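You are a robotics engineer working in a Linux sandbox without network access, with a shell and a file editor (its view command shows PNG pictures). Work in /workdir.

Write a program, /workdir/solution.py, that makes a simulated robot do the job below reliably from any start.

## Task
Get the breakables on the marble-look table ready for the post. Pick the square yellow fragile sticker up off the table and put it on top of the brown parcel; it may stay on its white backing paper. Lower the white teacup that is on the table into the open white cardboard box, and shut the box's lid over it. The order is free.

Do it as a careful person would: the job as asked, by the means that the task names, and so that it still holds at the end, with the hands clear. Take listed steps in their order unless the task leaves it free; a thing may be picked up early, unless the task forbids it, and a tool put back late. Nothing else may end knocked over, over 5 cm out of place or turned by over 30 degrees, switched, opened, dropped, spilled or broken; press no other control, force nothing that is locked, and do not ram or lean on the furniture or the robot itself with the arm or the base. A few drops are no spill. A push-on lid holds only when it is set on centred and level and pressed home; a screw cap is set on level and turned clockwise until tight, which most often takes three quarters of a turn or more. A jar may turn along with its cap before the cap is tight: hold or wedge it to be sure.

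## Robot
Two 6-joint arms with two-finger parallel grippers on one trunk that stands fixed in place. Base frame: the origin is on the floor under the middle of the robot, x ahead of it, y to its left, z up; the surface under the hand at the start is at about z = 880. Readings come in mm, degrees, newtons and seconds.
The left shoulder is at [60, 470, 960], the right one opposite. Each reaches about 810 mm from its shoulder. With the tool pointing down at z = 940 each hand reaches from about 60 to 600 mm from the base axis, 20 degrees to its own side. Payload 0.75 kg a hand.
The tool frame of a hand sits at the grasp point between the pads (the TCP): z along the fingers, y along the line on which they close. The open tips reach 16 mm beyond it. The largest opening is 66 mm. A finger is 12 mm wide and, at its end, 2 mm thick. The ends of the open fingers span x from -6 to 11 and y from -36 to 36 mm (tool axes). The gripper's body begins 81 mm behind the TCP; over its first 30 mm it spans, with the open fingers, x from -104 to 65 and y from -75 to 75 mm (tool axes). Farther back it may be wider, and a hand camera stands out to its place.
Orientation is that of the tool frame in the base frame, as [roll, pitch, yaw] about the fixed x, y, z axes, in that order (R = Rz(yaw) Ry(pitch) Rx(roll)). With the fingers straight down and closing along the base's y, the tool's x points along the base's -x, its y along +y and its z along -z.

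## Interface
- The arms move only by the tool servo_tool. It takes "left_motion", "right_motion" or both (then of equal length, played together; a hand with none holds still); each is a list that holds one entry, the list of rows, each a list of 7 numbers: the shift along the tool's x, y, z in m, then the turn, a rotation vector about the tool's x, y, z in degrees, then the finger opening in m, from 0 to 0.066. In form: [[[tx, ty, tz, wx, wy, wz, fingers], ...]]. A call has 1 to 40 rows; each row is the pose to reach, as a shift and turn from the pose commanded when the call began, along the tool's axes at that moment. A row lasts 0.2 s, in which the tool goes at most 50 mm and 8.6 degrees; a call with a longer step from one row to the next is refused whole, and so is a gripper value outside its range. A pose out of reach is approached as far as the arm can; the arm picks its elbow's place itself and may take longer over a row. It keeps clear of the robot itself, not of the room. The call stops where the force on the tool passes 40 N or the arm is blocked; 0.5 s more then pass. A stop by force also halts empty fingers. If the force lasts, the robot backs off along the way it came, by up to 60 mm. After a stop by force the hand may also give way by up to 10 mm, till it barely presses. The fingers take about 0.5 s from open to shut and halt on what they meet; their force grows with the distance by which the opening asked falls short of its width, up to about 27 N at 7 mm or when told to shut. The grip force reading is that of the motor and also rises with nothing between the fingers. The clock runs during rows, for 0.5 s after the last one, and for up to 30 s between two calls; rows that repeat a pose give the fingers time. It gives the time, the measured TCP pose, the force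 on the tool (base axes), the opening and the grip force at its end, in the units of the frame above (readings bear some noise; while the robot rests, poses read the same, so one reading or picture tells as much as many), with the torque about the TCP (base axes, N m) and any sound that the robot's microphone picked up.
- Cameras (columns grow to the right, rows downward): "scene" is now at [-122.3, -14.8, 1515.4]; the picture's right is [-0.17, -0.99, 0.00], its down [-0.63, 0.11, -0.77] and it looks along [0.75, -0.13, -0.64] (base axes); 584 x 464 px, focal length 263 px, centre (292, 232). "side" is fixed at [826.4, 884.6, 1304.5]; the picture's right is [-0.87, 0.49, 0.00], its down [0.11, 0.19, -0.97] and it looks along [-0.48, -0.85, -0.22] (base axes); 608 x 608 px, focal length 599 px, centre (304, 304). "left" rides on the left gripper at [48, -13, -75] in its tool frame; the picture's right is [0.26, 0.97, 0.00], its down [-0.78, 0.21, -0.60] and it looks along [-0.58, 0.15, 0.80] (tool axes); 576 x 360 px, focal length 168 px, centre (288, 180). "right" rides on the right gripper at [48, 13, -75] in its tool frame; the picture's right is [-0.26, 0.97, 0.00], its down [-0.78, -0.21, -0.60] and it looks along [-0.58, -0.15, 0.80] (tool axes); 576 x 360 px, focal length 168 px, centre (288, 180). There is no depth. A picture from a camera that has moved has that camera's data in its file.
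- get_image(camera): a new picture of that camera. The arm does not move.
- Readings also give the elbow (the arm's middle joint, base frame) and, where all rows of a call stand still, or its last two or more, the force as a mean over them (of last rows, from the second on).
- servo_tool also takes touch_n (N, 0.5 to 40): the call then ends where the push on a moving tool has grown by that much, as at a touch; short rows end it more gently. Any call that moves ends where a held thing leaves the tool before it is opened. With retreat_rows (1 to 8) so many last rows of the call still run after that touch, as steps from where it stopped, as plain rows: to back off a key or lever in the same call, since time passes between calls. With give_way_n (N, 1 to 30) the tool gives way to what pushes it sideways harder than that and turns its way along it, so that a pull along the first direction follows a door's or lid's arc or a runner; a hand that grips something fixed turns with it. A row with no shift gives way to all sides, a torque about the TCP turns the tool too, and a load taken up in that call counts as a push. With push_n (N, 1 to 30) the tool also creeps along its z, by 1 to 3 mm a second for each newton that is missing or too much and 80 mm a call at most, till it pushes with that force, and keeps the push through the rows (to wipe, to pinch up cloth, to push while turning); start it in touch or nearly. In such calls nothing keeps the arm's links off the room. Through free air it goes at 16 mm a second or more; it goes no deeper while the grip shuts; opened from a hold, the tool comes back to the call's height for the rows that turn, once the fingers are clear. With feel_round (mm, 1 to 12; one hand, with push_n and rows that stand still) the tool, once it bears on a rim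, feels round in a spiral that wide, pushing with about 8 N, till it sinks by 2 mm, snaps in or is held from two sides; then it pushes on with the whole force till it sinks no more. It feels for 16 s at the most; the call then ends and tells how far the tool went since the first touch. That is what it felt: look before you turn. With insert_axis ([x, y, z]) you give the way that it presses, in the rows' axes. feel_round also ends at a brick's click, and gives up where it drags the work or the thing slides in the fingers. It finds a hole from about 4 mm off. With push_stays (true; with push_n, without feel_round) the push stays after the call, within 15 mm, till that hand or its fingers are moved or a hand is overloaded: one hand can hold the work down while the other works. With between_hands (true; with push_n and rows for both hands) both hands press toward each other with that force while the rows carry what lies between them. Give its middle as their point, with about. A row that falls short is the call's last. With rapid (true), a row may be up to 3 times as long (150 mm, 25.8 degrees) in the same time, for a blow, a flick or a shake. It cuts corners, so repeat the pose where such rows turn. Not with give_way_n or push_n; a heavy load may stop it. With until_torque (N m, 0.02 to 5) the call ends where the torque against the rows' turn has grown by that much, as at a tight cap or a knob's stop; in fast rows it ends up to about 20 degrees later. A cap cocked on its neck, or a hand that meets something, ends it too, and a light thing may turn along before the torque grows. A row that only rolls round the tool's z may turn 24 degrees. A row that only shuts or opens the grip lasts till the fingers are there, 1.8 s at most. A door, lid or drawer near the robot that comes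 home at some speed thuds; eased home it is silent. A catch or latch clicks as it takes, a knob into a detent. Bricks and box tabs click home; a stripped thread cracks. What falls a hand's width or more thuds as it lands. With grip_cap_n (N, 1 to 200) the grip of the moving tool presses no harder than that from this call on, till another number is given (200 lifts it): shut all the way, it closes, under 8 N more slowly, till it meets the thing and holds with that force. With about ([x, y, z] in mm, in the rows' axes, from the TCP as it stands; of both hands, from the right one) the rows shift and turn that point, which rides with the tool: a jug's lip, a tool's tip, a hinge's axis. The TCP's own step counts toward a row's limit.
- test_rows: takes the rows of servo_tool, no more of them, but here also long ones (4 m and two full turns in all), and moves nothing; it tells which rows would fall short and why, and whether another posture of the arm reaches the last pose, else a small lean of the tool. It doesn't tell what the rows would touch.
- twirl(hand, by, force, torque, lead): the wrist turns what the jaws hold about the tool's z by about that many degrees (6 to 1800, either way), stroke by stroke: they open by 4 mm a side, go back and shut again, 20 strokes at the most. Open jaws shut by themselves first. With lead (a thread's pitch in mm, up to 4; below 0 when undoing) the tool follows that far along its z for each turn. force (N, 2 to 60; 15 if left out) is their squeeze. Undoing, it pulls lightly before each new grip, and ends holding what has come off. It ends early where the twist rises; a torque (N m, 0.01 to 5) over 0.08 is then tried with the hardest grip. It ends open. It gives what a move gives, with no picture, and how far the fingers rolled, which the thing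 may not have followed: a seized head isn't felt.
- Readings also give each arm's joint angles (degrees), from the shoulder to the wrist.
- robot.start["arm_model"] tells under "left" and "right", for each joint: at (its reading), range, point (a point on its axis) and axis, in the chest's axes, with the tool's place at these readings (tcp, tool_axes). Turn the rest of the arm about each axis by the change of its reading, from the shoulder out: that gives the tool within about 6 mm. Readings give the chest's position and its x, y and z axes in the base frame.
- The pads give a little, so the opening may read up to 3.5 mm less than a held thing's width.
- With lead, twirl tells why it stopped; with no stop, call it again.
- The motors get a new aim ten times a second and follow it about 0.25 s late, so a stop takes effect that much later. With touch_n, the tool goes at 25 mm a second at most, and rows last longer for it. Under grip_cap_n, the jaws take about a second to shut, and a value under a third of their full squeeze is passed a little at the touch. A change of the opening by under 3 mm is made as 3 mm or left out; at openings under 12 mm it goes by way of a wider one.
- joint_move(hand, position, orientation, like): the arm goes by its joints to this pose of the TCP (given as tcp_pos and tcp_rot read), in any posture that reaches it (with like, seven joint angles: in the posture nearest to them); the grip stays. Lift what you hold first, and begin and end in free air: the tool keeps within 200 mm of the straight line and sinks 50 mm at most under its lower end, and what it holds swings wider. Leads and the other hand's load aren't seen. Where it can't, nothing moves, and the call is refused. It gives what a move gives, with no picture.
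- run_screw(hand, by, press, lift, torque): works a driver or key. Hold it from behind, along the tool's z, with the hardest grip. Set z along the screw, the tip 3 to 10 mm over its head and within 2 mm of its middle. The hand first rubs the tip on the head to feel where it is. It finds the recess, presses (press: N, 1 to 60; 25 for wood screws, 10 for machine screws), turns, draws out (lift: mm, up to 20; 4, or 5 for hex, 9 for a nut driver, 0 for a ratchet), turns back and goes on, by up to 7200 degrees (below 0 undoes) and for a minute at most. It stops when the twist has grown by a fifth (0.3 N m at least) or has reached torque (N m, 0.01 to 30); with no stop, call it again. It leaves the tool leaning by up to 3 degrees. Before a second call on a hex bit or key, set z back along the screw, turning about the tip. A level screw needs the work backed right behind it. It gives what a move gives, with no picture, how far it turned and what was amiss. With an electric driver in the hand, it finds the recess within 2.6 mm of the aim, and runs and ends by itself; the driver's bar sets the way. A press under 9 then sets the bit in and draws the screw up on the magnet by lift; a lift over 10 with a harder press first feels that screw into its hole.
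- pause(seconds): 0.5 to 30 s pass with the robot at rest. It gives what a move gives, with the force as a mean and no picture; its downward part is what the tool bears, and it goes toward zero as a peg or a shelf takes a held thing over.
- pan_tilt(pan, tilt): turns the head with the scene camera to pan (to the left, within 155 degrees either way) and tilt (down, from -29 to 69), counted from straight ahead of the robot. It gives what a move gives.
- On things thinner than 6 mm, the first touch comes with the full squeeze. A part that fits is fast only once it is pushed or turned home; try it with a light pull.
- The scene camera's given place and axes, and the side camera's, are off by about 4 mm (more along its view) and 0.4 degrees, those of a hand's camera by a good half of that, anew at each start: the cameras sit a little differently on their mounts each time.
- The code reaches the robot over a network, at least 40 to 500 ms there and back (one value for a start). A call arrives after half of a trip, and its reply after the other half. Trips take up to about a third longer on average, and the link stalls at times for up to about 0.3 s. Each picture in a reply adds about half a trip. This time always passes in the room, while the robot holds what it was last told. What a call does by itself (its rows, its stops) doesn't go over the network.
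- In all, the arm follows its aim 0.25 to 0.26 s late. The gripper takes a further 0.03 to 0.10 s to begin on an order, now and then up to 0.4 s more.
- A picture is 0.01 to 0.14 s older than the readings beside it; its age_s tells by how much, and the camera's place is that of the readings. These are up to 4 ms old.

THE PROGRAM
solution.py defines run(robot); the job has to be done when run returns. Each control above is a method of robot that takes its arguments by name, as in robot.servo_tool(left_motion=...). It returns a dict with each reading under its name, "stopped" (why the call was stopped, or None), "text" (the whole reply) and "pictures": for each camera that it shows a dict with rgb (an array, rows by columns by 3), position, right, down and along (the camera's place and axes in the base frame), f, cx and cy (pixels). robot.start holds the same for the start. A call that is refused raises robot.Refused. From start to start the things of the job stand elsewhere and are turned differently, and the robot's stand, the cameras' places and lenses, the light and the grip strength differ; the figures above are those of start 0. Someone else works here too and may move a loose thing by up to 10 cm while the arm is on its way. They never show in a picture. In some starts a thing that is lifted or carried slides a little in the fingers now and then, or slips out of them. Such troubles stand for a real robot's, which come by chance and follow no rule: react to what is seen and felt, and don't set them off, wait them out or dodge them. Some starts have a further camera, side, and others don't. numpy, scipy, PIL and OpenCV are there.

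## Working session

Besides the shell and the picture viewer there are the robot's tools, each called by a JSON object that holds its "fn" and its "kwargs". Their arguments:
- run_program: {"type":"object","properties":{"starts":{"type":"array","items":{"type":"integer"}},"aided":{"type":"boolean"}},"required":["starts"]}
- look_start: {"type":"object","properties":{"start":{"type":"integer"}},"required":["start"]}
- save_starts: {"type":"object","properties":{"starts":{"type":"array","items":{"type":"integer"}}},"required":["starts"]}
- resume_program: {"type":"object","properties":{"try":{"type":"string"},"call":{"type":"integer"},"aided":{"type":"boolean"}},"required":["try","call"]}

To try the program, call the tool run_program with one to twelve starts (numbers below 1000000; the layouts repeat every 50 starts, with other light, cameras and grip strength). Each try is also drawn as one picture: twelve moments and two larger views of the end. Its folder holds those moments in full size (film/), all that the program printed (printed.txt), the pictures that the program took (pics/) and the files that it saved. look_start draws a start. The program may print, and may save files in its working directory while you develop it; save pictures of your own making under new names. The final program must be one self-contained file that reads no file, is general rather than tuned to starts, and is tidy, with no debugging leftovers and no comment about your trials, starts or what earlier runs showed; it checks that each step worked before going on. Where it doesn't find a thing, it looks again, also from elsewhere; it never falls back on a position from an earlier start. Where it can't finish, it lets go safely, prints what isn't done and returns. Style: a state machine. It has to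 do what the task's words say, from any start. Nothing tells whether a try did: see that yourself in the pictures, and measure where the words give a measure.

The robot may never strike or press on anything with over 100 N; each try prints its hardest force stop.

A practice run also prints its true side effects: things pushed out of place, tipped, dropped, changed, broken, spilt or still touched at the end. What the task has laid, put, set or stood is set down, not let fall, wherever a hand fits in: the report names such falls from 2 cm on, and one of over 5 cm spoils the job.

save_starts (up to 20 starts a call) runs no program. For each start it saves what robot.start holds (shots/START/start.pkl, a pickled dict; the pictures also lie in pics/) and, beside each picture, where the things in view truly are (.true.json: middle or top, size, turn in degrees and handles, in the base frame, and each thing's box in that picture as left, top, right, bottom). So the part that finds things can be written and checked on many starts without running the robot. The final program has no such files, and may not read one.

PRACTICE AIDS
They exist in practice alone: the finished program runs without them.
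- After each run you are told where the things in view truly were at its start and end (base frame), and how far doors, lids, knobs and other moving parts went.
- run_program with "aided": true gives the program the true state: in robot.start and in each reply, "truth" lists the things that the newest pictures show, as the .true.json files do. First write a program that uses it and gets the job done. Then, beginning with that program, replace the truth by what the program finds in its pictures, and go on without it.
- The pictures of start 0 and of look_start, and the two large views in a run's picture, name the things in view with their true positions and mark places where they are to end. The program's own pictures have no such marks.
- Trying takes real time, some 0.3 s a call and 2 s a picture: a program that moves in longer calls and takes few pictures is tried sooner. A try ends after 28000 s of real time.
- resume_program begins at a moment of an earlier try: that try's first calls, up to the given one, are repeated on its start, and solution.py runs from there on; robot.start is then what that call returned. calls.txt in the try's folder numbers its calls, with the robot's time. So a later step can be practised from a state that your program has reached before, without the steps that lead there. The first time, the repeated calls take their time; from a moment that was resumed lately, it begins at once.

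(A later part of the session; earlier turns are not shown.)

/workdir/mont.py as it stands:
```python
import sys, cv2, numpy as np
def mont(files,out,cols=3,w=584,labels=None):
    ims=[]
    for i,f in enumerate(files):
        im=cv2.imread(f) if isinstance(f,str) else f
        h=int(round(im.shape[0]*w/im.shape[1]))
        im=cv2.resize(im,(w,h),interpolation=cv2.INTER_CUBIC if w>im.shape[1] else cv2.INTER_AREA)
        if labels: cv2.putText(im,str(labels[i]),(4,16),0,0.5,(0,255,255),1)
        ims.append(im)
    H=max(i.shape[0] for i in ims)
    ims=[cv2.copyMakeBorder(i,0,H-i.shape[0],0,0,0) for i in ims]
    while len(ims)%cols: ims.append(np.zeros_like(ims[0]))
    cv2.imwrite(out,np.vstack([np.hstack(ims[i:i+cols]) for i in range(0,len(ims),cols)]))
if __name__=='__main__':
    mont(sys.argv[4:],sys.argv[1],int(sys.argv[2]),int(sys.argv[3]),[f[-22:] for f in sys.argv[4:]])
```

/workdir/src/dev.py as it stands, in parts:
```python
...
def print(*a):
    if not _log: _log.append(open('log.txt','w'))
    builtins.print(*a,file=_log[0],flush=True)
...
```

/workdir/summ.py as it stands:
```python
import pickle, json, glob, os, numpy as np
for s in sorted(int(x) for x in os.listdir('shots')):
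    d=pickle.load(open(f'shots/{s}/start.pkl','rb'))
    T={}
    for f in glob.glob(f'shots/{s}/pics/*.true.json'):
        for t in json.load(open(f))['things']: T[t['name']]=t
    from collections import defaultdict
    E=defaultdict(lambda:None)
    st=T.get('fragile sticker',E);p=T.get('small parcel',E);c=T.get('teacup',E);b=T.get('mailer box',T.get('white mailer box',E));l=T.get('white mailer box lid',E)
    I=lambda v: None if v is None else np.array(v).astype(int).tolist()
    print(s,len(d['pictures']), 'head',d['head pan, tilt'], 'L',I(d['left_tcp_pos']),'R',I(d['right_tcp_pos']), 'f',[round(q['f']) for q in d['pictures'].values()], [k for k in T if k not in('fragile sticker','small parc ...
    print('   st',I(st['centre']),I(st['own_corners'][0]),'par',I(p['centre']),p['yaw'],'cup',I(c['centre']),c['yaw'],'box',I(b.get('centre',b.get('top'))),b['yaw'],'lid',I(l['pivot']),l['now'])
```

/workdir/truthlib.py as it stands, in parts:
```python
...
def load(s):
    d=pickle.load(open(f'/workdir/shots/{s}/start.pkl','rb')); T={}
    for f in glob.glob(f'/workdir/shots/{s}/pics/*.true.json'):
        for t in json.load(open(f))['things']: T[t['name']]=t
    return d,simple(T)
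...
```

```bash
cd /workdir && ls && cat src/head.py && cat src/core.py && cat src/dev.py
```

```text
crops.py
e1.py
e2.py
e3.py
e4.py
e5.py
e6.py
kin0.py
lay.py
lib0.py
mont.py
pics
runs
shots
solution.py
src
start0
summ.py
t1.py
t2.py
t3.py
t4.py
tmp
truthlib.py
view.py
vis0.py
"""Put the fragile sticker on the parcel, lower the teacup into the mailer box and shut its lid.

Lengths are in mm and angles in degrees, in the robot's base frame. The place of a thing on the
table is [x, y, yaw]. Things are found by fitting edge models to pictures: roughly with the head
camera, then closely with the camera of the hand that is about to touch them.
"""
import itertools

import cv2
import numpy as np
from scipy.ndimage import map_coordinates
from scipy.optimize import least_squares
from scipy.spatial.transform import Rotation

TABLE = 880.0
UP = np.array([0.0, 0.0, 1.0])

STICKER_HALF = 49.0
STICKER_CORNER = 71.5
PARCEL = np.array([118.0, 179.0, 94.0])
CUP_RADIUS, CUP_HEIGHT, CUP_HANDLE = 43.0, 62.0, 69.0
BOX = np.array([160.0, 130.0, 75.0])
BOX_WALL = 3.0
HINGE = np.array([0.0, 65.0, 76.0])
LID_LENGTH, LID_FLAP, LID_TAB, LID_OPEN = 133.0, 24.0, 36.0, 105.0
TAPE_RADIUS, TAPE_HEIGHT = 54.0, 48.0


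class Setback(Exception):
    """A step did not turn out as planned; the state machine looks again and retries."""


# ---------------------------------------------------------------- geometry

def turn(axis, degrees):
    """Rotation about the x, y or z axis; an array of angles gives an array of rotations."""
    angle = np.radians(np.asarray(degrees, float))
    i = "xyz".index(axis)
    j, k = (i + 1) % 3, (i + 2) % 3
    m = np.zeros(angle.shape + (3, 3))
    m[..., i, i] = 1
    m[..., j, j] = m[..., k, k] = np.cos(angle)
    m[..., k, j] = np.sin(angle)
    m[..., j, k] = -np.sin(angle)
    return m


def from_vector(degrees):
    return Rotation.from_rotvec(degrees, degrees=True).as_matrix()


def to_vector(rotation):
    return Rotation.from_matrix(rotation).as_rotvec(degrees=True)


def apply(rotation, vector):
    return (rotation @ np.asarray(vector, float)[..., None])[..., 0]


def wrap(degrees, period=360):
    return (np.asarray(degrees) + period / 2) % period - period / 2


def heading(degrees):
    return turn("z", degrees)[..., 0]


def bearing(vector):
    return np.degrees(np.arctan2(vector[..., 1], vector[..., 0]))


def on_table(place, points=(0, 0, 0)):
    """Points given in a thing's own frame, in the base frame."""
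    return np.asarray(points, float) @ turn("z", place[2]).T + [place[0], place[1], TABLE]


def on_lid(angle, points):
    """Points of the lid (along the hinge, from the hinge, out of its top) in the box's frame."""
    return (np.asarray(points, float) * [1, -1, 1]) @ turn("x", -angle).T + HINGE


def leaning(azimuth, tilt, roll):
    """Tool axes whose fingers point down, lean by tilt toward azimuth and are rolled about z."""
    return turn("z", azimuth) @ turn("y", 180 - np.asarray(tilt, float)) @ turn("z", roll)


def combinations(*choices):
    return [values.ravel() for values in np.meshgrid(*choices, indexing="ij")]


# ---------------------------------------------------------------- obstacles

class Block:
    def __init__(self, centre, axes, size):
        self.centre, self.axes, self.half = centre, axes, np.asarray(size, float) / 2

    def distance(self, points):
        gap = np.abs((points - self.centre) @ self.axes) - self.half
        return np.linalg.norm(np.maximum(gap, 0), axis=-1) + np.minimum(gap.max(-1), 0)


class Drum:
    def __init__(self, place, radius, height):
        self.centre, self.radius, self.top = np.asarray(place[:2]), radius, TABLE + height

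    def distance(self, points):
        side = np.linalg.norm(points[..., :2] - self.centre, axis=-1) - self.radius
        above = points[..., 2] - self.top
        outside = np.hypot(np.maximum(side, 0), np.maximum(above, 0))
        return outside + np.minimum(np.maximum(side, above), 0)


def block_at(place, centre, size):
    return Block(on_table(place, centre), turn("z", place[2]), size)


def lid_blocks(box, angle):
    axes = turn("z", box[2]) @ turn("x", -angle)
    parts = [((0, LID_LENGTH / 2, 1 - LID_FLAP / 2), (BOX[0] + 6, LID_LENGTH, LID_FLAP + 2)),
             ((0, LID_LENGTH - 2, -LID_TAB / 2), (32, 4, LID_TAB))]
    return [Block(on_table(box, on_lid(angle, centre)), axes, size) for centre, size in parts]


class World:
    """What is known of the table: the places of the things and the angle of the lid."""

    def __init__(self):
        self.places = {}
        self.lid = LID_OPEN

    def obstacles(self, without=()):
        found = []
        for name, place in self.places.items():
            if name in without:
                continue
            if name == "parcel":
                found.append(block_at(place, PARCEL * UP / 2, PARCEL))
            elif name == "box":
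                found.append(block_at(place, BOX * UP / 2, BOX))
            elif name == "cup":
                found += [Drum(place, CUP_RADIUS, CUP_HEIGHT), block_at(place, (55, 0, 38), (30, 12, 40))]
            elif name == "tape":
                found.append(Drum(place, TAPE_RADIUS, TAPE_HEIGHT))
        if "box" in self.places and "lid" not in without:
            found += lid_blocks(self.places["box"], self.lid)
        return found


# ---------------------------------------------------------------- arms

# Spheres (x, y, z, radius) that cover the hand, in the tool's frame. A finger's y counts from its pad.
FINGER_SPHERES = np.array([(x, r - 1, z, r) for z, r, xs in [
    (13, 3, (-1, 6)), (4, 4.5, (-3, 7)), (-10, 6.5, (-5, 2.5, 10)), (-27, 9.5, (-8, 3, 15)),
    (-45, 13, (-10, 5, 20)), (-66, 14, (-7, 13))] for x in xs], float)
BODY_SPHERES = np.array(
    [(x, y, -91, 16) for x in (-11, 16) for y in np.linspace(-63, 63, 9)]
    + [(-84, 0, -109, 31), (-50, 0, -118, 24)]
    + [(-4, 0, z, 37) for z in (-125, -150, -175, -200)], float)
FOREARM_SPHERES = np.array([(30, 35), (60, 35), (90, 35), (125, 25), (160, 22), (200, 22), (240, 30)], float)
TIP = np.array([2.5, 0.0, 16.0])


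class Arm:
    """One arm. Its joints are [yaw, shoulder, elbow, forearm roll, wrist bend, hand roll].

    Plans are made in true joint angles. These differ from the motors' readings by `offset`,
    which the hand's camera measures, and the readings trail the command by a friction lag.
    """

    LOW = np.array([-120.0, -85.0, 0.0, -165.0, 12.0, -168.0])
    HIGH = np.array([120.0, 78.0, 160.0, 165.0, 121.0, 168.0])

    def __init__(self, robot, side):
        self.robot, self.side = robot, side
        model = robot.start["arm_model"][side]
        joints = np.array(model["point"], float)
        self.shoulder = joints[1] + robot.start["chest position"]
        self.upper = np.linalg.norm(joints[3] - joints[1])
        self.fore = np.linalg.norm(joints[5] - joints[3])
        self.hand = np.linalg.norm(model["tcp"] - joints[5])
        self.offset = np.zeros(6)
        self.lag_rising = np.array([0.3, 0.1, 0.5, -0.1, 0.0, 0.2])
        self.lag_falling = np.array([0.0, -1.6, 0.0, -0.3, -0.4, -0.1])
        self.read(robot.start)
        self.aim = self.reading.copy()
        self.opening = min(self.width, 66.0)
        self.home = self.reading.copy()
        self.eye = np.array([48.0, -13.0 if side == "left" else 13.0, -75.0])

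    def read(self, reply):
        position = np.array(reply[self.side + "_tcp_pos"], float)
        axes = Rotation.from_euler("xyz", reply[self.side + "_tcp_rot"], degrees=True).as_matrix()
        self.reading = self.solve(position, axes)[0]
        self.force = np.array(reply[self.side + "_force"], float)
        self.width = reply[self.side + "_width"]
        self.text = reply["text"]

    @property
    def joints(self):
        return self.reading + self.offset

    def links(self, q):
        """Wrist position, forearm axes and tool axes."""
        yaw = turn("z", q[..., 0])
        forearm = yaw @ turn("y", q[..., 1] + q[..., 2])
        wrist = self.shoulder + self.upper * (yaw @ turn("y", q[..., 1]))[..., 2] + self.fore * forearm[..., 2]
        return wrist, forearm, forearm @ turn("z", q[..., 3]) @ turn("y", q[..., 4]) @ turn("z", q[..., 5])

    def pose(self, q=None):
        wrist, _, axes = self.links(self.joints if q is None else np.asarray(q))
        return wrist + self.hand * axes[..., 2], axes

    def solve(self, position, axes):
        """Joints for a pose, and the room left to the nearest limit (mm of reach or degrees)."""
        v = position - self.hand * axes[..., 2] - self.shoulder
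        span = np.linalg.norm(v, axis=-1)
        elbow = np.arccos(np.clip((span ** 2 - self.upper ** 2 - self.fore ** 2) / (2 * self.upper * self.fore), -1, 1))
        lift = np.arctan2(np.hypot(v[..., 0], v[..., 1]), v[..., 2])
        lift = lift - np.arctan2(self.fore * np.sin(elbow), self.upper + self.fore * np.cos(elbow))
        yaw, lift, elbow = bearing(v), np.degrees(lift), np.degrees(elbow)
        m = np.swapaxes(turn("z", yaw) @ turn("y", lift + elbow), -1, -2) @ axes
        q = np.stack([yaw, lift, elbow, bearing(m[..., :, 2]), np.degrees(np.arccos(np.clip(m[..., 2, 2], -1, 1))),
                      bearing(m[..., 2, :] * [-1, 1, 1])], -1)
        room = np.minimum(q - self.LOW, self.HIGH - q)[..., [0, 1, 3, 4, 5]].min(-1)
        return q, np.minimum(room, np.minimum(self.upper + self.fore - 4 - span, self.HIGH[2] - elbow))

    def spheres(self, q, opening, fingers=True):
        """Centres and radii of the spheres that cover the hand and the forearm."""
        parts = [BODY_SPHERES, [[*self.eye, 17]]]
        if fingers:
            finger = FINGER_SPHERES + [0, opening / 2, 0, 0]
            parts += [finger, finger * [1, -1, 1, 1]]
        local = np.vstack(parts)
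        wrist, forearm, axes = self.links(q)
        hand = (local[:, :3] + UP * self.hand) @ np.swapaxes(axes, -1, -2)
        arm = -FOREARM_SPHERES[:, :1] * forearm[..., None, :, 2]
        return wrist[..., None, :] + np.concatenate([hand, arm], -2), np.r_[local[:, 3], FOREARM_SPHERES[:, 1]]

    def clearance(self, q, opening, obstacles, fingers=True, floor=TABLE):
        """Least gap to the obstacles and to the floor, which the fingers alone may touch."""
        centres, radii = self.spheres(q, opening, fingers)
        gap = (centres[..., 2] - radii - floor)[..., radii > 15].min(-1)
        for obstacle in obstacles:
            gap = np.minimum(gap, (obstacle.distance(centres) - radii).min(-1))
        return gap

    def between(self, start, end, step=22.0):
        """Joint angles from start to end, at most step mm and 6 degrees of the tool apart."""
        dense = np.linspace(start, end, 13)
        position, axes = self.pose(dense)
        shift = np.linalg.norm(np.diff(position, axis=0), axis=1).max()
        angle = np.linalg.norm(to_vector(np.swapaxes(axes[:-1], 1, 2) @ axes[1:]), axis=1).max()
        count = int(np.ceil(12 * max(shift / step, angle / 5, 1e-3)))
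        return np.linspace(start, end, count + 1)[1:]

    def line(self, position, axes=None, step=8.0, about=(0, 0, 0)):
        """Joint angles along which the tool's point `about` goes straight to its place in the given pose."""
        here, facing = self.pose()
        axes = facing if axes is None else axes
        spin = to_vector(facing.T @ axes)
        start, end = here + facing @ about, position + axes @ about
        count = int(np.ceil(max(np.linalg.norm(end - start) / step, np.linalg.norm(spin) / 4, 1e-3)))
        share = np.arange(1, count + 1)[:, None] / count
        facings = facing @ from_vector(share * spin)
        path, room = self.solve(start + share * (end - start) - facings @ np.asarray(about, float), facings)
        if room.min() < -6:
            raise Setback("the %s hand cannot reach that far" % self.side)
        return path

    def follow(self, path, opening=None, hold=0, free=True, **options):
        """Run through the joint angles, leading the joints by their friction. True if stopped."""
        readings = np.vstack([self.reading, np.asarray(path) - self.offset])
        lag, aims = self.aim - self.reading, []
        turned_at, rising = self.reading.copy(), np.zeros(6)
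        for reading in readings[1:]:
            moved = reading - turned_at
            going = np.abs(moved) > 0.06
            rising = np.where(going, np.sign(moved), rising)
            turned_at = np.where(going, reading, turned_at)
            lag = np.where(rising > 0, self.lag_rising, np.where(rising < 0, self.lag_falling, lag))
            aims.append(reading + lag)
        openings = np.linspace(self.opening, self.opening if opening is None else opening, len(aims) + 1)[1:]
        before = self.reading
        stopped = self.command(aims + aims[-1:] * hold, list(openings) + [openings[-1]] * hold, **options)
        if free and not stopped:
            sliding = (self.reading - before) * rising > 0.15
            error = self.aim - self.reading - np.where(rising > 0, self.lag_rising, self.lag_falling)
            change = np.clip(np.where(sliding, error, 0), -1.5, 1.5)
            self.lag_rising += change * np.where(rising > 0, 1, 0.7)
            self.lag_falling += change * np.where(rising < 0, 1, 0.7)
        return stopped

    def command(self, aims, openings, **options):
        """Send joint aims as rows, split where a step is too long for one row. True if stopped."""
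        steps, last = [], self.aim
        for aim, opening in zip(aims, openings):
            (p0, p1), (r0, r1) = self.pose([last, aim])
            parts = int(max(np.linalg.norm(p1 - p0) / 42, np.linalg.norm(to_vector(r0.T @ r1)) / 7.5)) + 1
            steps += [(q, opening) for q in np.linspace(last, aim, parts + 1)[1:]]
            last = aim
        for first in range(0, len(steps), 40):
            chunk = steps[first:first + 40]
            origin, frame = self.pose(self.aim)
            positions, axes = self.pose([q for q, _ in chunk])
            rows = np.column_stack([(positions - origin) @ frame / 1000, to_vector(frame.T @ axes),
                                    np.clip([w / 1000 for _, w in chunk], 0, 0.066)])
            reply = self.robot.servo_tool(**{self.side + "_motion": [rows.tolist()]}, **options)
            self.read(reply)
            if reply["stopped"]:
                self.aim, self.opening = self.aim_after_stop(chunk)
                return True
            self.aim, self.opening = chunk[-1]
        return False

    def aim_after_stop(self, chunk):
        """After a stop the command lies on the rows' way, as far along as the tool got."""
        way = np.vstack([np.linspace(a, b, 20) for a, b in
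                         zip([self.aim] + [q for q, _ in chunk], [q for q, _ in chunk])])
        nearest = np.linalg.norm(self.pose(way)[0] - self.pose(self.reading)[0], axis=1).argmin()
        return way[nearest], chunk[nearest // 20][1]

    def grip(self, opening, hold=3, **options):
        self.command([self.aim] * (hold + 1), [opening] * (hold + 1), **options)

    def move(self, position, axes=None, opening=None, step=8.0, tolerance=2.0, **options):
        """Go straight to a pose in free air and correct until the tool is there."""
        axes = self.pose()[1] if axes is None else axes
        for _ in range(4):
            if self.follow(self.line(position, axes, step), opening, **options):
                raise Setback("the %s hand met something on its way" % self.side)
            if np.linalg.norm(self.pose()[0] - position) < tolerance:
                break

    def route(self, goal, opening, obstacles):
        """A clear way to the goal's joint angles: straight, or else with the shoulder raised."""
        start = self.joints
        shoulder = np.eye(6)[1]
        best = None
        for up, down in sorted(itertools.product((0, 8, 16, 26, 38, 52), repeat=2), key=sum):
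            corners = [start, start - up * shoulder, goal - down * shoulder, goal]
            path = np.vstack([self.between(a, b) for a, b in zip(corners, corners[1:]) if np.abs(a - b).max() > 0]
                             or [goal])
            gap = self.clearance(path, opening, obstacles)
            position = self.pose(path)[0]
            gap = np.minimum(gap, position[:, 2] - TABLE - 25)
            from_ends = np.minimum(np.linalg.norm(position - self.pose(start)[0], axis=1),
                                   np.linalg.norm(position - position[-1], axis=1))
            wanted = np.minimum(45, min(gap[0], gap[-1], 25) - 3 + 0.3 * from_ends)
            spare = (gap - wanted).min()
            if best is None or spare > best[0] + 2:
                best = spare, path, gap.min()
            if spare >= 0:
                break
        if best[0] < 0 and best[2] < 3:
            raise Setback("no clear way for the %s arm" % self.side)
        return best[1]

    def travel(self, goal, opening, obstacles):
        if self.follow(self.route(goal, max(opening, self.opening), obstacles), opening):
            raise Setback("the %s arm met something on its way" % self.side)


# ---- dev helpers
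import builtins, pickle, time
np.set_printoptions(precision=1, suppress=True, linewidth=200)
_log=[]
def print(*a):
    if not _log: _log.append(open('log.txt','w'))
    builtins.print(*a,file=_log[0],flush=True)
_cmd=Arm.command
def _command(self,aims,openings,**o):
    s=_cmd(self,aims,openings,**o); L=self.text.split('\n')
    print(f"[{self.side[0]} {L[0]}] n={len(aims)} p={self.pose()[0]} q={self.joints.round()} lag={self.aim-self.reading} F={self.force} w={self.width}",o or '',[l[:150] for l in L if not l.startswith(('t:','left_','right_','chest','head','left joints','right joints'))] or '')
    return s
Arm.command=_command
def simple(T):
    T={t['name']:t for t in T}; o={}
    if 'fragile sticker' in T:
        st=T['fragile sticker']; c=np.array(st['own_corners']); v=c[1]-c[3]
        o['sticker']=np.array([*st['centre'][:2],np.degrees(np.arctan2(v[1],v[0]))])
    if 'small parcel' in T: p=T['small parcel']; o['parcel']=np.array([*p['centre'][:2],p['yaw']])
    if 'teacup' in T:
        c=T['teacup']; a=np.radians(c['yaw']); o['cup']=np.array([c['centre'][0]-13*np.cos(a),c['centre'][1]-13*np.sin(a),c['yaw']])
    if 'white mailer box lid' in T:
        l=T['white mailer box lid']; ax=l['axis']; yaw=np.degrees(np.arctan2(-ax[1],-ax[0])); b=T.get('mailer box') or T.get('white mailer box')
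        if b: o['box']=np.array([*(b.get('centre') or b['top'])[:2],b['yaw']])
        else: a=np.radians(yaw); o['box']=np.array([l['pivot'][0]+65*np.sin(a),l['pivot'][1]-65*np.cos(a),yaw])
    if 'roll of warning tape' in T: o['tape']=np.array([*T['roll of warning tape']['centre'][:2],0])
    return o
def true_world(d):
    w=World(); w.places=simple(d['truth']); return w
def brief(d):
    T={t['name']:t for t in d['truth']}; o=[]
    for n in('teacup','mailer box'):
        if n in T: o.append(f"{n} {T[n]['centre']} yaw {T[n]['yaw']} tilt {T[n]['tilt']} z {T[n]['foot_top_z']}")
    if 'white mailer box lid' in T: o.append(f"lid {T['white mailer box lid']['now']}")
    print('   TRUTH',*o)
```

```bash
cd /workdir && cat e6.py && cat truthlib.py && cat view.py && cat vis0.py && python3 summ.py
```

```text
def run(robot):
    L=Arm(robot,'left'); W=true_world(robot.start); obs=W.obstacles(); c=on_table(W.places['sticker']); rng=np.random.default_rng(2); out=[]
    az0=bearing(c-L.shoulder)
    while len(out)<26:
        R=leaning(az0+rng.uniform(-50,50),rng.uniform(0,50),rng.uniform(-180,180))
        v=np.array([-.12,0,1])*rng.uniform(130,220)
        p=c-R@(L.eye+v); q,room=L.solve(p,R)
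        if room<5 or L.clearance(q,66,obs)<25 or p[2]<930: continue
        L.travel(q,66,obs); print('  err',L.pose()[0]-p); L.move(p,R); print('  err',L.pose()[0]-p)
        d=robot.get_image(camera='left'); W=true_world(d); obs=W.obstacles() if 'parcel' in W.places else obs
        out.append((L.reading.copy(),d['pictures']['left'],W.places.get('sticker')))
    pickle.dump(out,open('views.pkl','wb'))
import pickle, json, glob, os, numpy as np
def load(s):
    d=pickle.load(open(f'/workdir/shots/{s}/start.pkl','rb')); T={}
    for f in glob.glob(f'/workdir/shots/{s}/pics/*.true.json'):
        for t in json.load(open(f))['things']: T[t['name']]=t
    return d,simple(T)
def simple(T):
    if isinstance(T,list): T={t['name']:t for t in T}
    o={}
    if 'fragile sticker' in T:
        st=T['fragile sticker']; c=np.array(st['own_corners']); v=c[1]-c[3]
        o['sticker']=np.array([*st['centre'][:2],np.degrees(np.arctan2(v[1],v[0]))]); o['corners']=c
    if 'small parcel' in T: p=T['small parcel']; o['parcel']=np.array([*p['centre'][:2],p['yaw']])
    if 'teacup' in T:
        c=T['teacup']; a=np.radians(c['yaw']); o['cup']=np.array([c['centre'][0]-13*np.cos(a),c['centre'][1]-13*np.sin(a),c['yaw']])
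    if 'white mailer box lid' in T:
        l=T['white mailer box lid']; ax=l['axis']; yaw=np.degrees(np.arctan2(-ax[1],-ax[0]))
        b=T.get('white mailer box')
        if b: o['box']=np.array([*b['top'][:2],b['yaw']])
        else:
            a=np.radians(yaw); o['box']=np.array([l['pivot'][0]+65*np.sin(a),l['pivot'][1]-65*np.cos(a),yaw])
        o['lid']=l['now']
    if 'roll of warning tape' in T: o['tape']=np.array(T['roll of warning tape']['centre'][:2])
    return o
import sys,glob,cv2,numpy as np,json
from mont import mont
# view.py run cam out cols w [x y z halfsize_mm] [first last]
run,cam,out,cols,w=sys.argv[1:6]; w=int(w); A=[float(a) for a in sys.argv[6:]]
run=glob.glob(f'/workdir/runs/{run}*')[0]
fs=sorted(glob.glob(f'{run}/pics/*_{cam}.png'),key=lambda f:int(f.split('/')[-1].split('_')[0]))[1:]
if len(A) in(2,6): fs=fs[int(A[-2]):int(A[-1])]
ims=[]
for f in fs:
    im=cv2.imread(f); im=(255*(im/255.)**0.7).astype(np.uint8)
    if len(A)>=4:
        d=json.load(open(f[:-4]+'.json')); v=np.array(A[:3])-d['position']; z=v@d['along']; cx=d['cx']+d['f']*(v@d['right'])/z; cy=d['cy']+d['f']*(v@d['down'])/z; k=w/(2*A[3]*d['f']/z)
        im=cv2.warpAffine(im,np.array([[k,0,w/2-k*cx],[0,k,w*.4-k*cy]]),(w,int(w*.8)),flags=cv2.INTER_CUBIC)
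    ims.append(im)
mont(ims,out,int(cols),w,[f.split('/')[-1][:-4] for f in fs]); print(len(fs))
import cv2
from scipy.ndimage import map_coordinates
from scipy.optimize import least_squares
TABLE=880.
class Cam:
    def __init__(s,pic):
        s.p=np.array(pic['position'],float); R=np.column_stack([pic['right'],pic['down'],pic['along']]); U,_,V=np.linalg.svd(R); s.R=U@V
        s.f=pic['f']; s.c=np.array([pic['cx'],pic['cy']])-.5; s.rgb=pic['rgb']
    def proj(s,P):
        q=(P-s.p)@s.R; return q[...,:2]/np.maximum(q[...,2:],5)*s.f+s.c
    def plane(s,uv,z):
        uv=np.atleast_2d(uv); d=np.column_stack([(uv-s.c)/s.f,np.ones(len(uv))])@s.R.T
        return s.p+d*((z-s.p[2])/d[:,2:])
def sticker_pts(uv,sh=(13.5,3.5,1.0)):
    s=(uv[:,0]+uv[:,1])/2**.5; t=(uv[:,1]-uv[:,0])/2**.5
    return np.column_stack([s,t,.5+sh[0]*(s/69)**2+sh[1]*(t/69)**2+sh[2]*s/69])
def square(h,n=12,m=.92):
    a=np.linspace(-h*m,h*m,n); o=np.ones(n)*h
    uv=np.vstack([np.c_[a,-o],np.c_[o,a],np.c_[-a,o],np.c_[-o,-a]]); nr=np.repeat([[0,-1],[1,0],[0,1],[-1,0]],n,0)
    return uv,nr
def place(P,q): return P@rm([0,0,q[2]]).T+[q[0],q[1],TABLE]
def sat(rgb):
    f=rgb.astype(np.float32); return (f[...,0]-f[...,2])/(f[...,0]+f[...,2]+20)
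def samp(im,uv): return map_coordinates(im,[uv[...,1],uv[...,0]],order=1,mode='nearest')
def fit_sticker(cam,q,pivot,sh=(13.5,3.5,1.0),h=49,sig=(6,4),init=True,dbg=None):
    S=sat(cam.rgb); G=cam.rgb.astype(np.float32).max(2)
    uv,nr=square(h); P=place(sticker_pts(uv,sh),q); Pn=place(sticker_pts(uv+nr*1.,sh),q)
    def pr(x,P): return cam.proj((P-pivot-x[:3])@rm(x[3:])+pivot)
    x=np.zeros(6)
    for rng in ([25,16,10,5,3,3] if init else [5,3,3]):
        a=pr(x,P); n=pr(x,Pn)-a
        t=np.gradient(a.reshape(4,-1,2),axis=1).reshape(-1,2); nn=np.c_[t[:,1],-t[:,0]]; nn/=np.linalg.norm(nn,axis=1)[:,None]; nn*=np.sign((nn*n).sum(1))[:,None]
        ts=np.arange(-rng-2,rng+2.01,.25); U=a[:,None]+nn[:,None]*ts[None,:,None]; v=samp(S,U); g=samp(G,U)
        resp=(v[:,:-16]-v[:,16:])*(v[:,16:]<.12)*(v[:,:-16]>.55)*(g[:,16:]>.45*g[:,:-16])
        k=resp.argmax(1); ok=resp.max(1)>.4; off=np.zeros(len(a))
        for i in np.where(ok)[0]:
            seg=samp(cam.rgb[...,2].astype(np.float32),U[i,max(k[i]-2,0):k[i]+19]); d=np.maximum(np.diff(seg),0)**2
            off[i]=ts[max(k[i]-2,0)]+.25*((d*(np.arange(len(d))+.5)).sum()/(d.sum()+1e-9))
        tgt=a+nn*off[:,None]
        f=lambda x:np.r_[((pr(x,P)-tgt)*nn).sum(1)[ok]/.5,x[:3]/sig[0],x[3:]/sig[1]]
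        r=least_squares(f,x,loss='soft_l1'); x=r.x
    if dbg is not None: dbg.update(a=pr(x,P),tgt=tgt[ok],res=((pr(x,P)-tgt)*nn).sum(1),ok=ok)
    return x,ok.sum(),np.sqrt(np.mean((r.fun[:-6]*.5)**2))
0 4 head [-9.9, 40.0] L [300, 470, 1192] R [270, -319, 1196] f [263, 168, 168, 599] []
   st [550, 20, 883] [598, 71, 884] par [368, 88, 927] -82.0 cup [304, -414, 911] -144.0 box [602, -355, 917] 171.0 lid [592, -419, 956] 105.0
1 4 head [-4.9, 45.1] L [301, 470, 1191] R [286, -208, 1195] f [302, 168, 168, 744] ['roll of warning tape', 'white backing paper']
   st [500, 20, 883] [548, 71, 884] par [367, 208, 927] 2.0 cup [310, -310, 911] 109.0 box [340, -107, 917] 136.0 lid [295, -154, 956] 105.0
2 4 head [-6.4, 53.2] L [300, 470, 1193] R [281, -408, 1197] f [236, 168, 168, 835] []
   st [500, -30, 883] [548, 21, 884] par [446, -169, 927] -73.0 cup [267, -344, 911] 32.0 box [573, -469, 917] 5.0 lid [567, -404, 956] 105.0
3 4 head [2.8, 47.2] L [301, 470, 1190] R [295, -195, 1195] f [300, 168, 168, 623] []
   st [550, 170, 883] [598, 221, 884] par [390, 202, 927] 96.0 cup [339, -209, 911] 74.0 box [517, -284, 917] -70.0 lid [578, -262, 956] 105.0
4 4 head [-6.5, 46.3] L [301, 469, 1193] R [274, -316, 1196] f [234, 168, 168, 691] []
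   st [550, 20, 883] [598, 71, 884] par [389, 98, 927] -159.0 cup [307, -373, 911] 170.0 box [542, -324, 917] 134.0 lid [495, -369, 956] 105.0
5 4 head [12.6, 46.7] L [300, 189, 1195] R [300, -469, 1158] f [261, 168, 168, 835] ['white backing paper']
   st [500, 220, 883] [548, 271, 884] par [305, 327, 927] -137.0 cup [268, -207, 911] -68.0 box [409, -24, 917] -114.0 lid [468, -50, 956] 105.0
6 4 head [-15.1, 35.3] L [300, 470, 1158] R [297, -294, 1222] f [283, 168, 168, 835] []
   st [550, 20, 883] [598, 71, 884] par [408, -30, 927] -159.0 cup [368, -424, 911] -178.0 box [636, -252, 882] 22.0 lid [612, -192, 956] 105.0
7 4 head [-0.3, 42.9] L [300, 470, 1192] R [294, -195, 1195] f [298, 168, 168, 763] []
   st [500, 70, 883] [548, 121, 884] par [450, 275, 927] 85.0 cup [301, -147, 911] -175.0 box [504, -251, 917] 165.0 lid [487, -314, 956] 105.0
8 4 head [-13.4, 44.3] L [300, 470, 1194] R [286, -208, 1196] f [218, 168, 168, 743] ['white backing paper']
   st [500, 20, 883] [548, 71, 884] par [295, 150, 927] 179.0 cup [362, -330, 911] -162.0 box [547, -227, 917] 135.0 lid [501, -273, 956] 105.0
9 4 head [-7.1, 40.1] L [300, 469, 1193] R [270, -229, 1195] f [287, 168, 168, 644] ['white backing paper']
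   st [500, -30, 883] [548, 21, 884] par [424, 135, 927] -125.0 cup [282, -360, 911] 69.0 box [504, -232, 917] -26.0 lid [532, -173, 956] 105.0
10 4 head [-13.2, 46.2] L [300, 469, 1192] R [277, -220, 1195] f [302, 168, 168, 835] []
   st [500, 20, 883] [548, 71, 884] par [335, 83, 927] 171.0 cup [287, -407, 911] 46.0 box [458, -191, 917] -86.0 lid [523, -187, 956] 105.0
11 4 head [-18.0, 49.8] L [300, 469, 1191] R [264, -235, 1196] f [224, 168, 168, 539] []
   st [500, 20, 883] [548, 71, 884] par [303, 19, 927] 92.0 cup [303, -369, 911] -144.0 box [609, -332, 882] -64.0 lid [667, -303, 956] 105.0
12 4 head [4.7, 49.4] L [300, 470, 1158] R [300, -470, 1158] f [300, 168, 168, 763] []
   st [500, 120, 883] [548, 171, 884] par [392, 313, 927] -110.0 cup [273, -261, 911] 75.0 box None None lid [458, -78, 956] 105.0
13 4 head [-10.7, 45.0] L [300, 470, 1193] R [297, -193, 1195] f [219, 168, 168, 835] ['roll of warning tape']
   st [500, 70, 883] [548, 121, 884] par [283, 135, 927] 73.0 cup [269, -296, 911] 88.0 box [392, -85, 917] 22.0 lid [368, -25, 956] 105.0
14 4 head [-15.4, 39.6] L [300, 469, 1193] R [277, -313, 1196] f [230, 168, 168, 683] []
   st [500, -30, 883] [548, 21, 884] par [319, -136, 927] 105.0 cup [323, -375, 911] 169.0 box [547, -484, 917] 3.0 lid [543, -419, 956] 105.0
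15 4 head [5.2, 40.9] L [300, 470, 1157] R [300, -469, 1158] f [286, 168, 168, 595] ['white backing paper']
   st [500, 220, 883] [548, 271, 884] par [341, 202, 927] -40.0 cup [263, -233, 911] 81.0 box None None lid [494, -101, 956] 105.0
16 4 head [-10.7, 47.4] L [300, 470, 1193] R [303, -288, 1195] f [221, 168, 168, 835] []
   st [500, -30, 883] [548, 21, 884] par [294, -62, 927] 121.0 cup [402, -527, 911] -82.0 box [499, -266, 917] -10.0 lid [510, -202, 956] 105.0
17 4 head [-13.2, 37.6] L [300, 470, 1191] R [296, -295, 1196] f [223, 168, 168, 622] []
   st [550, 70, 883] [598, 121, 884] par [329, 28, 927] -144.0 cup [350, -337, 911] 152.0 box [594, -332, 917] -11.0 lid [606, -268, 956] 105.0
18 4 head [-10.7, 45.5] L [300, 469, 1193] R [269, -366, 1196] f [266, 168, 168, 746] []
   st [550, 20, 883] [598, 71, 884] par [326, 14, 927] 11.0 cup [291, -425, 911] 178.0 box [558, -444, 917] 29.0 lid [527, -387, 956] 105.0
19 4 head [-0.9, 47.7] L [300, 470, 1158] R [300, -470, 1158] f [295, 168, 168, 521] []
   st [500, 120, 883] [548, 171, 884] par [306, 161, 927] 31.0 cup [252, -241, 911] 148.0 box [451, -124, 882] -10.0 lid [463, -60, 956] 105.0
20 4 head [-15.1, 48.8] L [300, 470, 1193] R [252, -334, 1197] f [254, 168, 168, 636] []
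   st [550, 70, 883] [598, 121, 884] par [404, -76, 927] 108.0 cup [364, -289, 911] 34.0 box [558, -368, 917] -145.0 lid [595, -421, 956] 105.0
21 4 head [6.2, 52.5] L [301, 469, 1193] R [294, -198, 1196] f [230, 168, 168, 835] []
   st [500, 120, 883] [548, 171, 884] par [275, 102, 927] -86.0 cup [386, -272, 911] 175.0 box [400, -106, 917] -11.0 lid [412, -42, 956] 105.0
22 4 head [-13.9, 45.7] L [300, 469, 1192] R [272, -227, 1195] f [304, 168, 168, 835] []
   st [500, 20, 883] [548, 71, 884] par [348, -39, 927] -11.0 cup [255, -298, 911] 62.0 box [555, -244, 917] 1.0 lid [554, -179, 956] 105.0
23 4 head [-21.7, 49.6] L [300, 470, 1194] R [287, -413, 1197] f [231, 168, 168, 644] []
   st [550, -30, 883] [598, 21, 884] par [427, -176, 927] -67.0 cup [336, -489, 911] -2.0 box [529, -435, 917] -63.0 lid [587, -406, 956] 105.0
24 4 head [19.2, 45.2] L [286, 208, 1195] R [300, -469, 1157] f [252, 168, 168, 680] ['white backing paper']
   st [500, 220, 883] [548, 271, 884] par [324, 371, 927] 18.0 cup [346, -175, 911] 87.0 box [449, 39, 917] 92.0 lid [384, 37, 956] 105.0
25 4 head [-2.9, 51.0] L [301, 469, 1196] R [255, -137, 1194] f [296, 168, 168, 746] []
   st [500, 120, 883] [548, 171, 884] par [284, 103, 927] 36.0 cup [345, -328, 911] 169.0 box [536, -107, 917] 78.0 lid [472, -93, 956] 105.0
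26 4 head [2.5, 47.5] L [300, 469, 1193] R [255, -138, 1195] f [304, 168, 168, 835] []
   st [500, 70, 883] [548, 121, 884] par [360, 236, 927] -10.0 cup [349, -146, 911] 85.0 box [503, -178, 917] 63.0 lid [445, -149, 956] 105.0
27 4 head [-13.3, 40.7] L [300, 470, 1193] R [293, -298, 1196] f [280, 168, 168, 655] []
   st [500, 20, 883] [548, 71, 884] par [332, 27, 927] -88.0 cup [308, -412, 911] 137.0 box [504, -273, 917] -27.0 lid [533, -215, 956] 105.0
28 4 head [-7.3, 37.7] L [300, 470, 1193] R [281, -309, 1197] f [294, 168, 168, 716] []
   st [500, 20, 883] [548, 71, 884] par [332, 178, 927] 179.0 cup [328, -419, 911] -74.0 box [531, -338, 917] -174.0 lid [538, -403, 956] 105.0
29 4 head [20.5, 46.6] L [294, 196, 1196] R [300, -470, 1158] f [256, 168, 168, 835] ['white backing paper']
   st [500, 220, 883] [548, 271, 884] par [299, 170, 927] 81.0 cup [246, -120, 911] 177.0 box [439, -22, 917] 80.0 lid [375, -11, 956] 105.0
30 4 head [1.3, 50.6] L [301, 470, 1193] R [284, -212, 1195] f [263, 168, 168, 805] []
   st [500, 120, 883] [548, 171, 884] par [351, 27, 927] 169.0 cup [247, -270, 911] -10.0 box [535, -214, 917] 106.0 lid [473, -233, 956] 105.0
31 4 head [-18.7, 50.3] L [300, 469, 1193] R [291, -300, 1196] f [225, 168, 168, 710] []
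   st [500, -30, 883] [548, 21, 884] par [298, -55, 927] 80.0 cup [331, -485, 911] -94.0 box [533, -455, 917] 12.0 lid [519, -392, 956] 105.0
32 4 head [-15.6, 50.5] L [300, 469, 1193] R [256, -330, 1196] f [279, 168, 168, 674] []
   st [500, 20, 883] [548, 71, 884] par [256, 72, 927] 11.0 cup [277, -407, 911] -60.0 box [583, -363, 917] 89.0 lid [518, -362, 956] 105.0
33 4 head [-12.8, 55.8] L [301, 469, 1194] R [290, -301, 1196] f [226, 168, 168, 768] []
   st [500, 20, 883] [548, 71, 884] par [317, 100, 927] 63.0 cup [269, -393, 911] -114.0 box [456, -211, 917] 59.0 lid [400, -177, 956] 105.0
34 4 head [-14.0, 45.9] L [301, 469, 1193] R [277, -313, 1196] f [238, 168, 168, 642] []
   st [500, 20, 883] [548, 71, 884] par [297, 38, 927] 64.0 cup [347, -431, 911] 122.0 box [617, -389, 882] 2.0 lid [614, -324, 956] 105.0
35 4 head [-12.2, 43.0] L [300, 469, 1192] R [270, -229, 1196] f [231, 168, 168, 644] []
   st [500, 20, 883] [548, 71, 884] par [292, -76, 927] 150.0 cup [370, -437, 911] -138.0 box [551, -264, 917] -21.0 lid [575, -204, 956] 105.0
36 4 head [-10.9, 50.9] L [301, 470, 1158] R [278, -363, 1224] f [260, 168, 168, 690] []
   st [500, -30, 883] [548, 21, 884] par [325, 136, 927] 34.0 cup [301, -404, 911] -126.0 box [512, -370, 917] -135.0 lid [558, -416, 956] 105.0
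37 4 head [-19.3, 44.4] L [300, 470, 1192] R [264, -236, 1195] f [271, 168, 168, 648] ['white backing paper']
   st [500, -30, 883] [548, 21, 884] par [289, -94, 927] 10.0 cup [281, -375, 911] 167.0 box [508, -251, 917] -112.0 lid [568, -276, 956] 105.0
38 4 head [-4.0, 51.9] L [301, 470, 1191] R [305, -180, 1195] f [246, 168, 168, 643] []
   st [500, 120, 883] [548, 171, 884] par [288, 170, 927] -177.0 cup [274, -122, 911] 43.0 box [597, -186, 917] -47.0 lid [644, -141, 956] 105.0
39 4 head [-8.0, 51.9] L [300, 470, 1191] R [275, -223, 1195] f [282, 168, 168, 649] []
   st [550, 70, 883] [598, 121, 884] par [337, 55, 927] 61.0 cup [323, -370, 911] -71.0 box [559, -305, 917] 100.0 lid [495, -316, 956] 105.0
```

View /workdir/start0/pics/000_side.png

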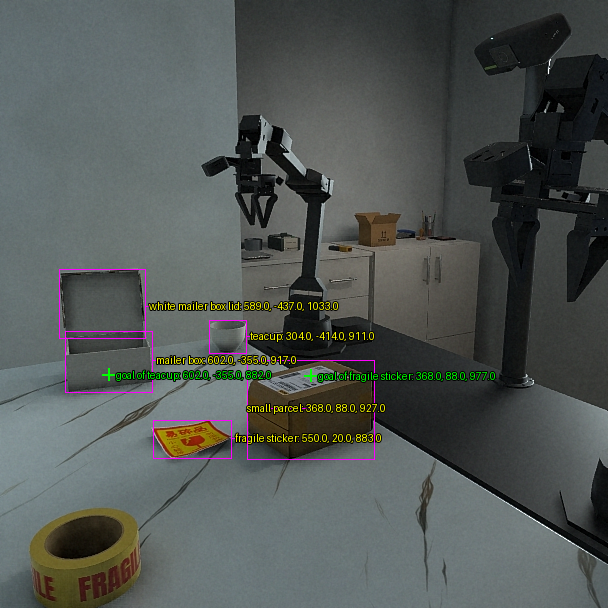

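```bash
cd /workdir && cat shots/39/pics/000_side.true.json | python3 -c "
import json,sys
d=json.load(sys.stdin)
for t in d['things']: print(t)
print({k:v for k,v in d.items() if k!='things'})"; python3 mont.py tmp/a.png 2 700 shots/39/pics/000_side.png shots/39/pics/000_scene.png shots/9/pics/000_side.png shots/9/pics/000_scene.png
```

```text
{'name': 'fragile sticker', 'centre': [550.0, 70.0, 883.0], 'corners': [[601.0, 23.0, 893.0], [598.0, 121.0, 884.0], [500.0, 116.0, 895.0], [502.0, 19.0, 884.0]], 'top_z': 895.0, 'own_corners': [[598.0, 121.0, 884.0], [500.0, 116.0, 895.0], [502.0, 19.0, 884.0], [601.0, 23.0, 893.0]], 'lies_open': 1.0, 'box': [391, 294, 461, 333]}
{'name': 'small parcel', 'centre': [337.0, 55.0, 927.0], 'size': [118.0, 179.0, 94.0], 'yaw': 61.0, 'tilt': 0, 'foot_top_z': [880.0, 974.0], 'box': [245, 231, 364, 323]}
{'name': 'teacup', 'centre': [323.0, -370.0, 911.0], 'size': [112.0, 86.0, 62.0], 'yaw': -71.0, 'tilt': 0, 'foot_top_z': [880.0, 942.0], 'handles': [[340.0, -420.0, 920.0]], 'box': [126, 392, 201, 474]}
{'name': 'white mailer box', 'top': [559.0, -305.0, 882.0], 'size': [154.0, 124.0], 'yaw': 100.0}
{'name': 'white mailer box lid', 'centre': [477.0, -319.0, 1033.0], 'handles': [[474.0, -320.0, 1088.0]], 'moves': 'turns', 'axis': [0.17, -0.99, 0.0], 'pivot': [495.0, -316.0, 956.0], 'now': 105.0, 'shut_open': [0.0, 115.0], 'box': [265, 278, 340, 467]}
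{'name': 'mailer box', 'centre': [559.0, -305.0, 917.0], 'size': [160.0, 130.0, 75.0], 'yaw': 100.0, 'tilt': 0, 'foot_top_z': [880.0, 955.0], 'box': [304, 377, 434, 537]}
{'time_s': 0.0}
```

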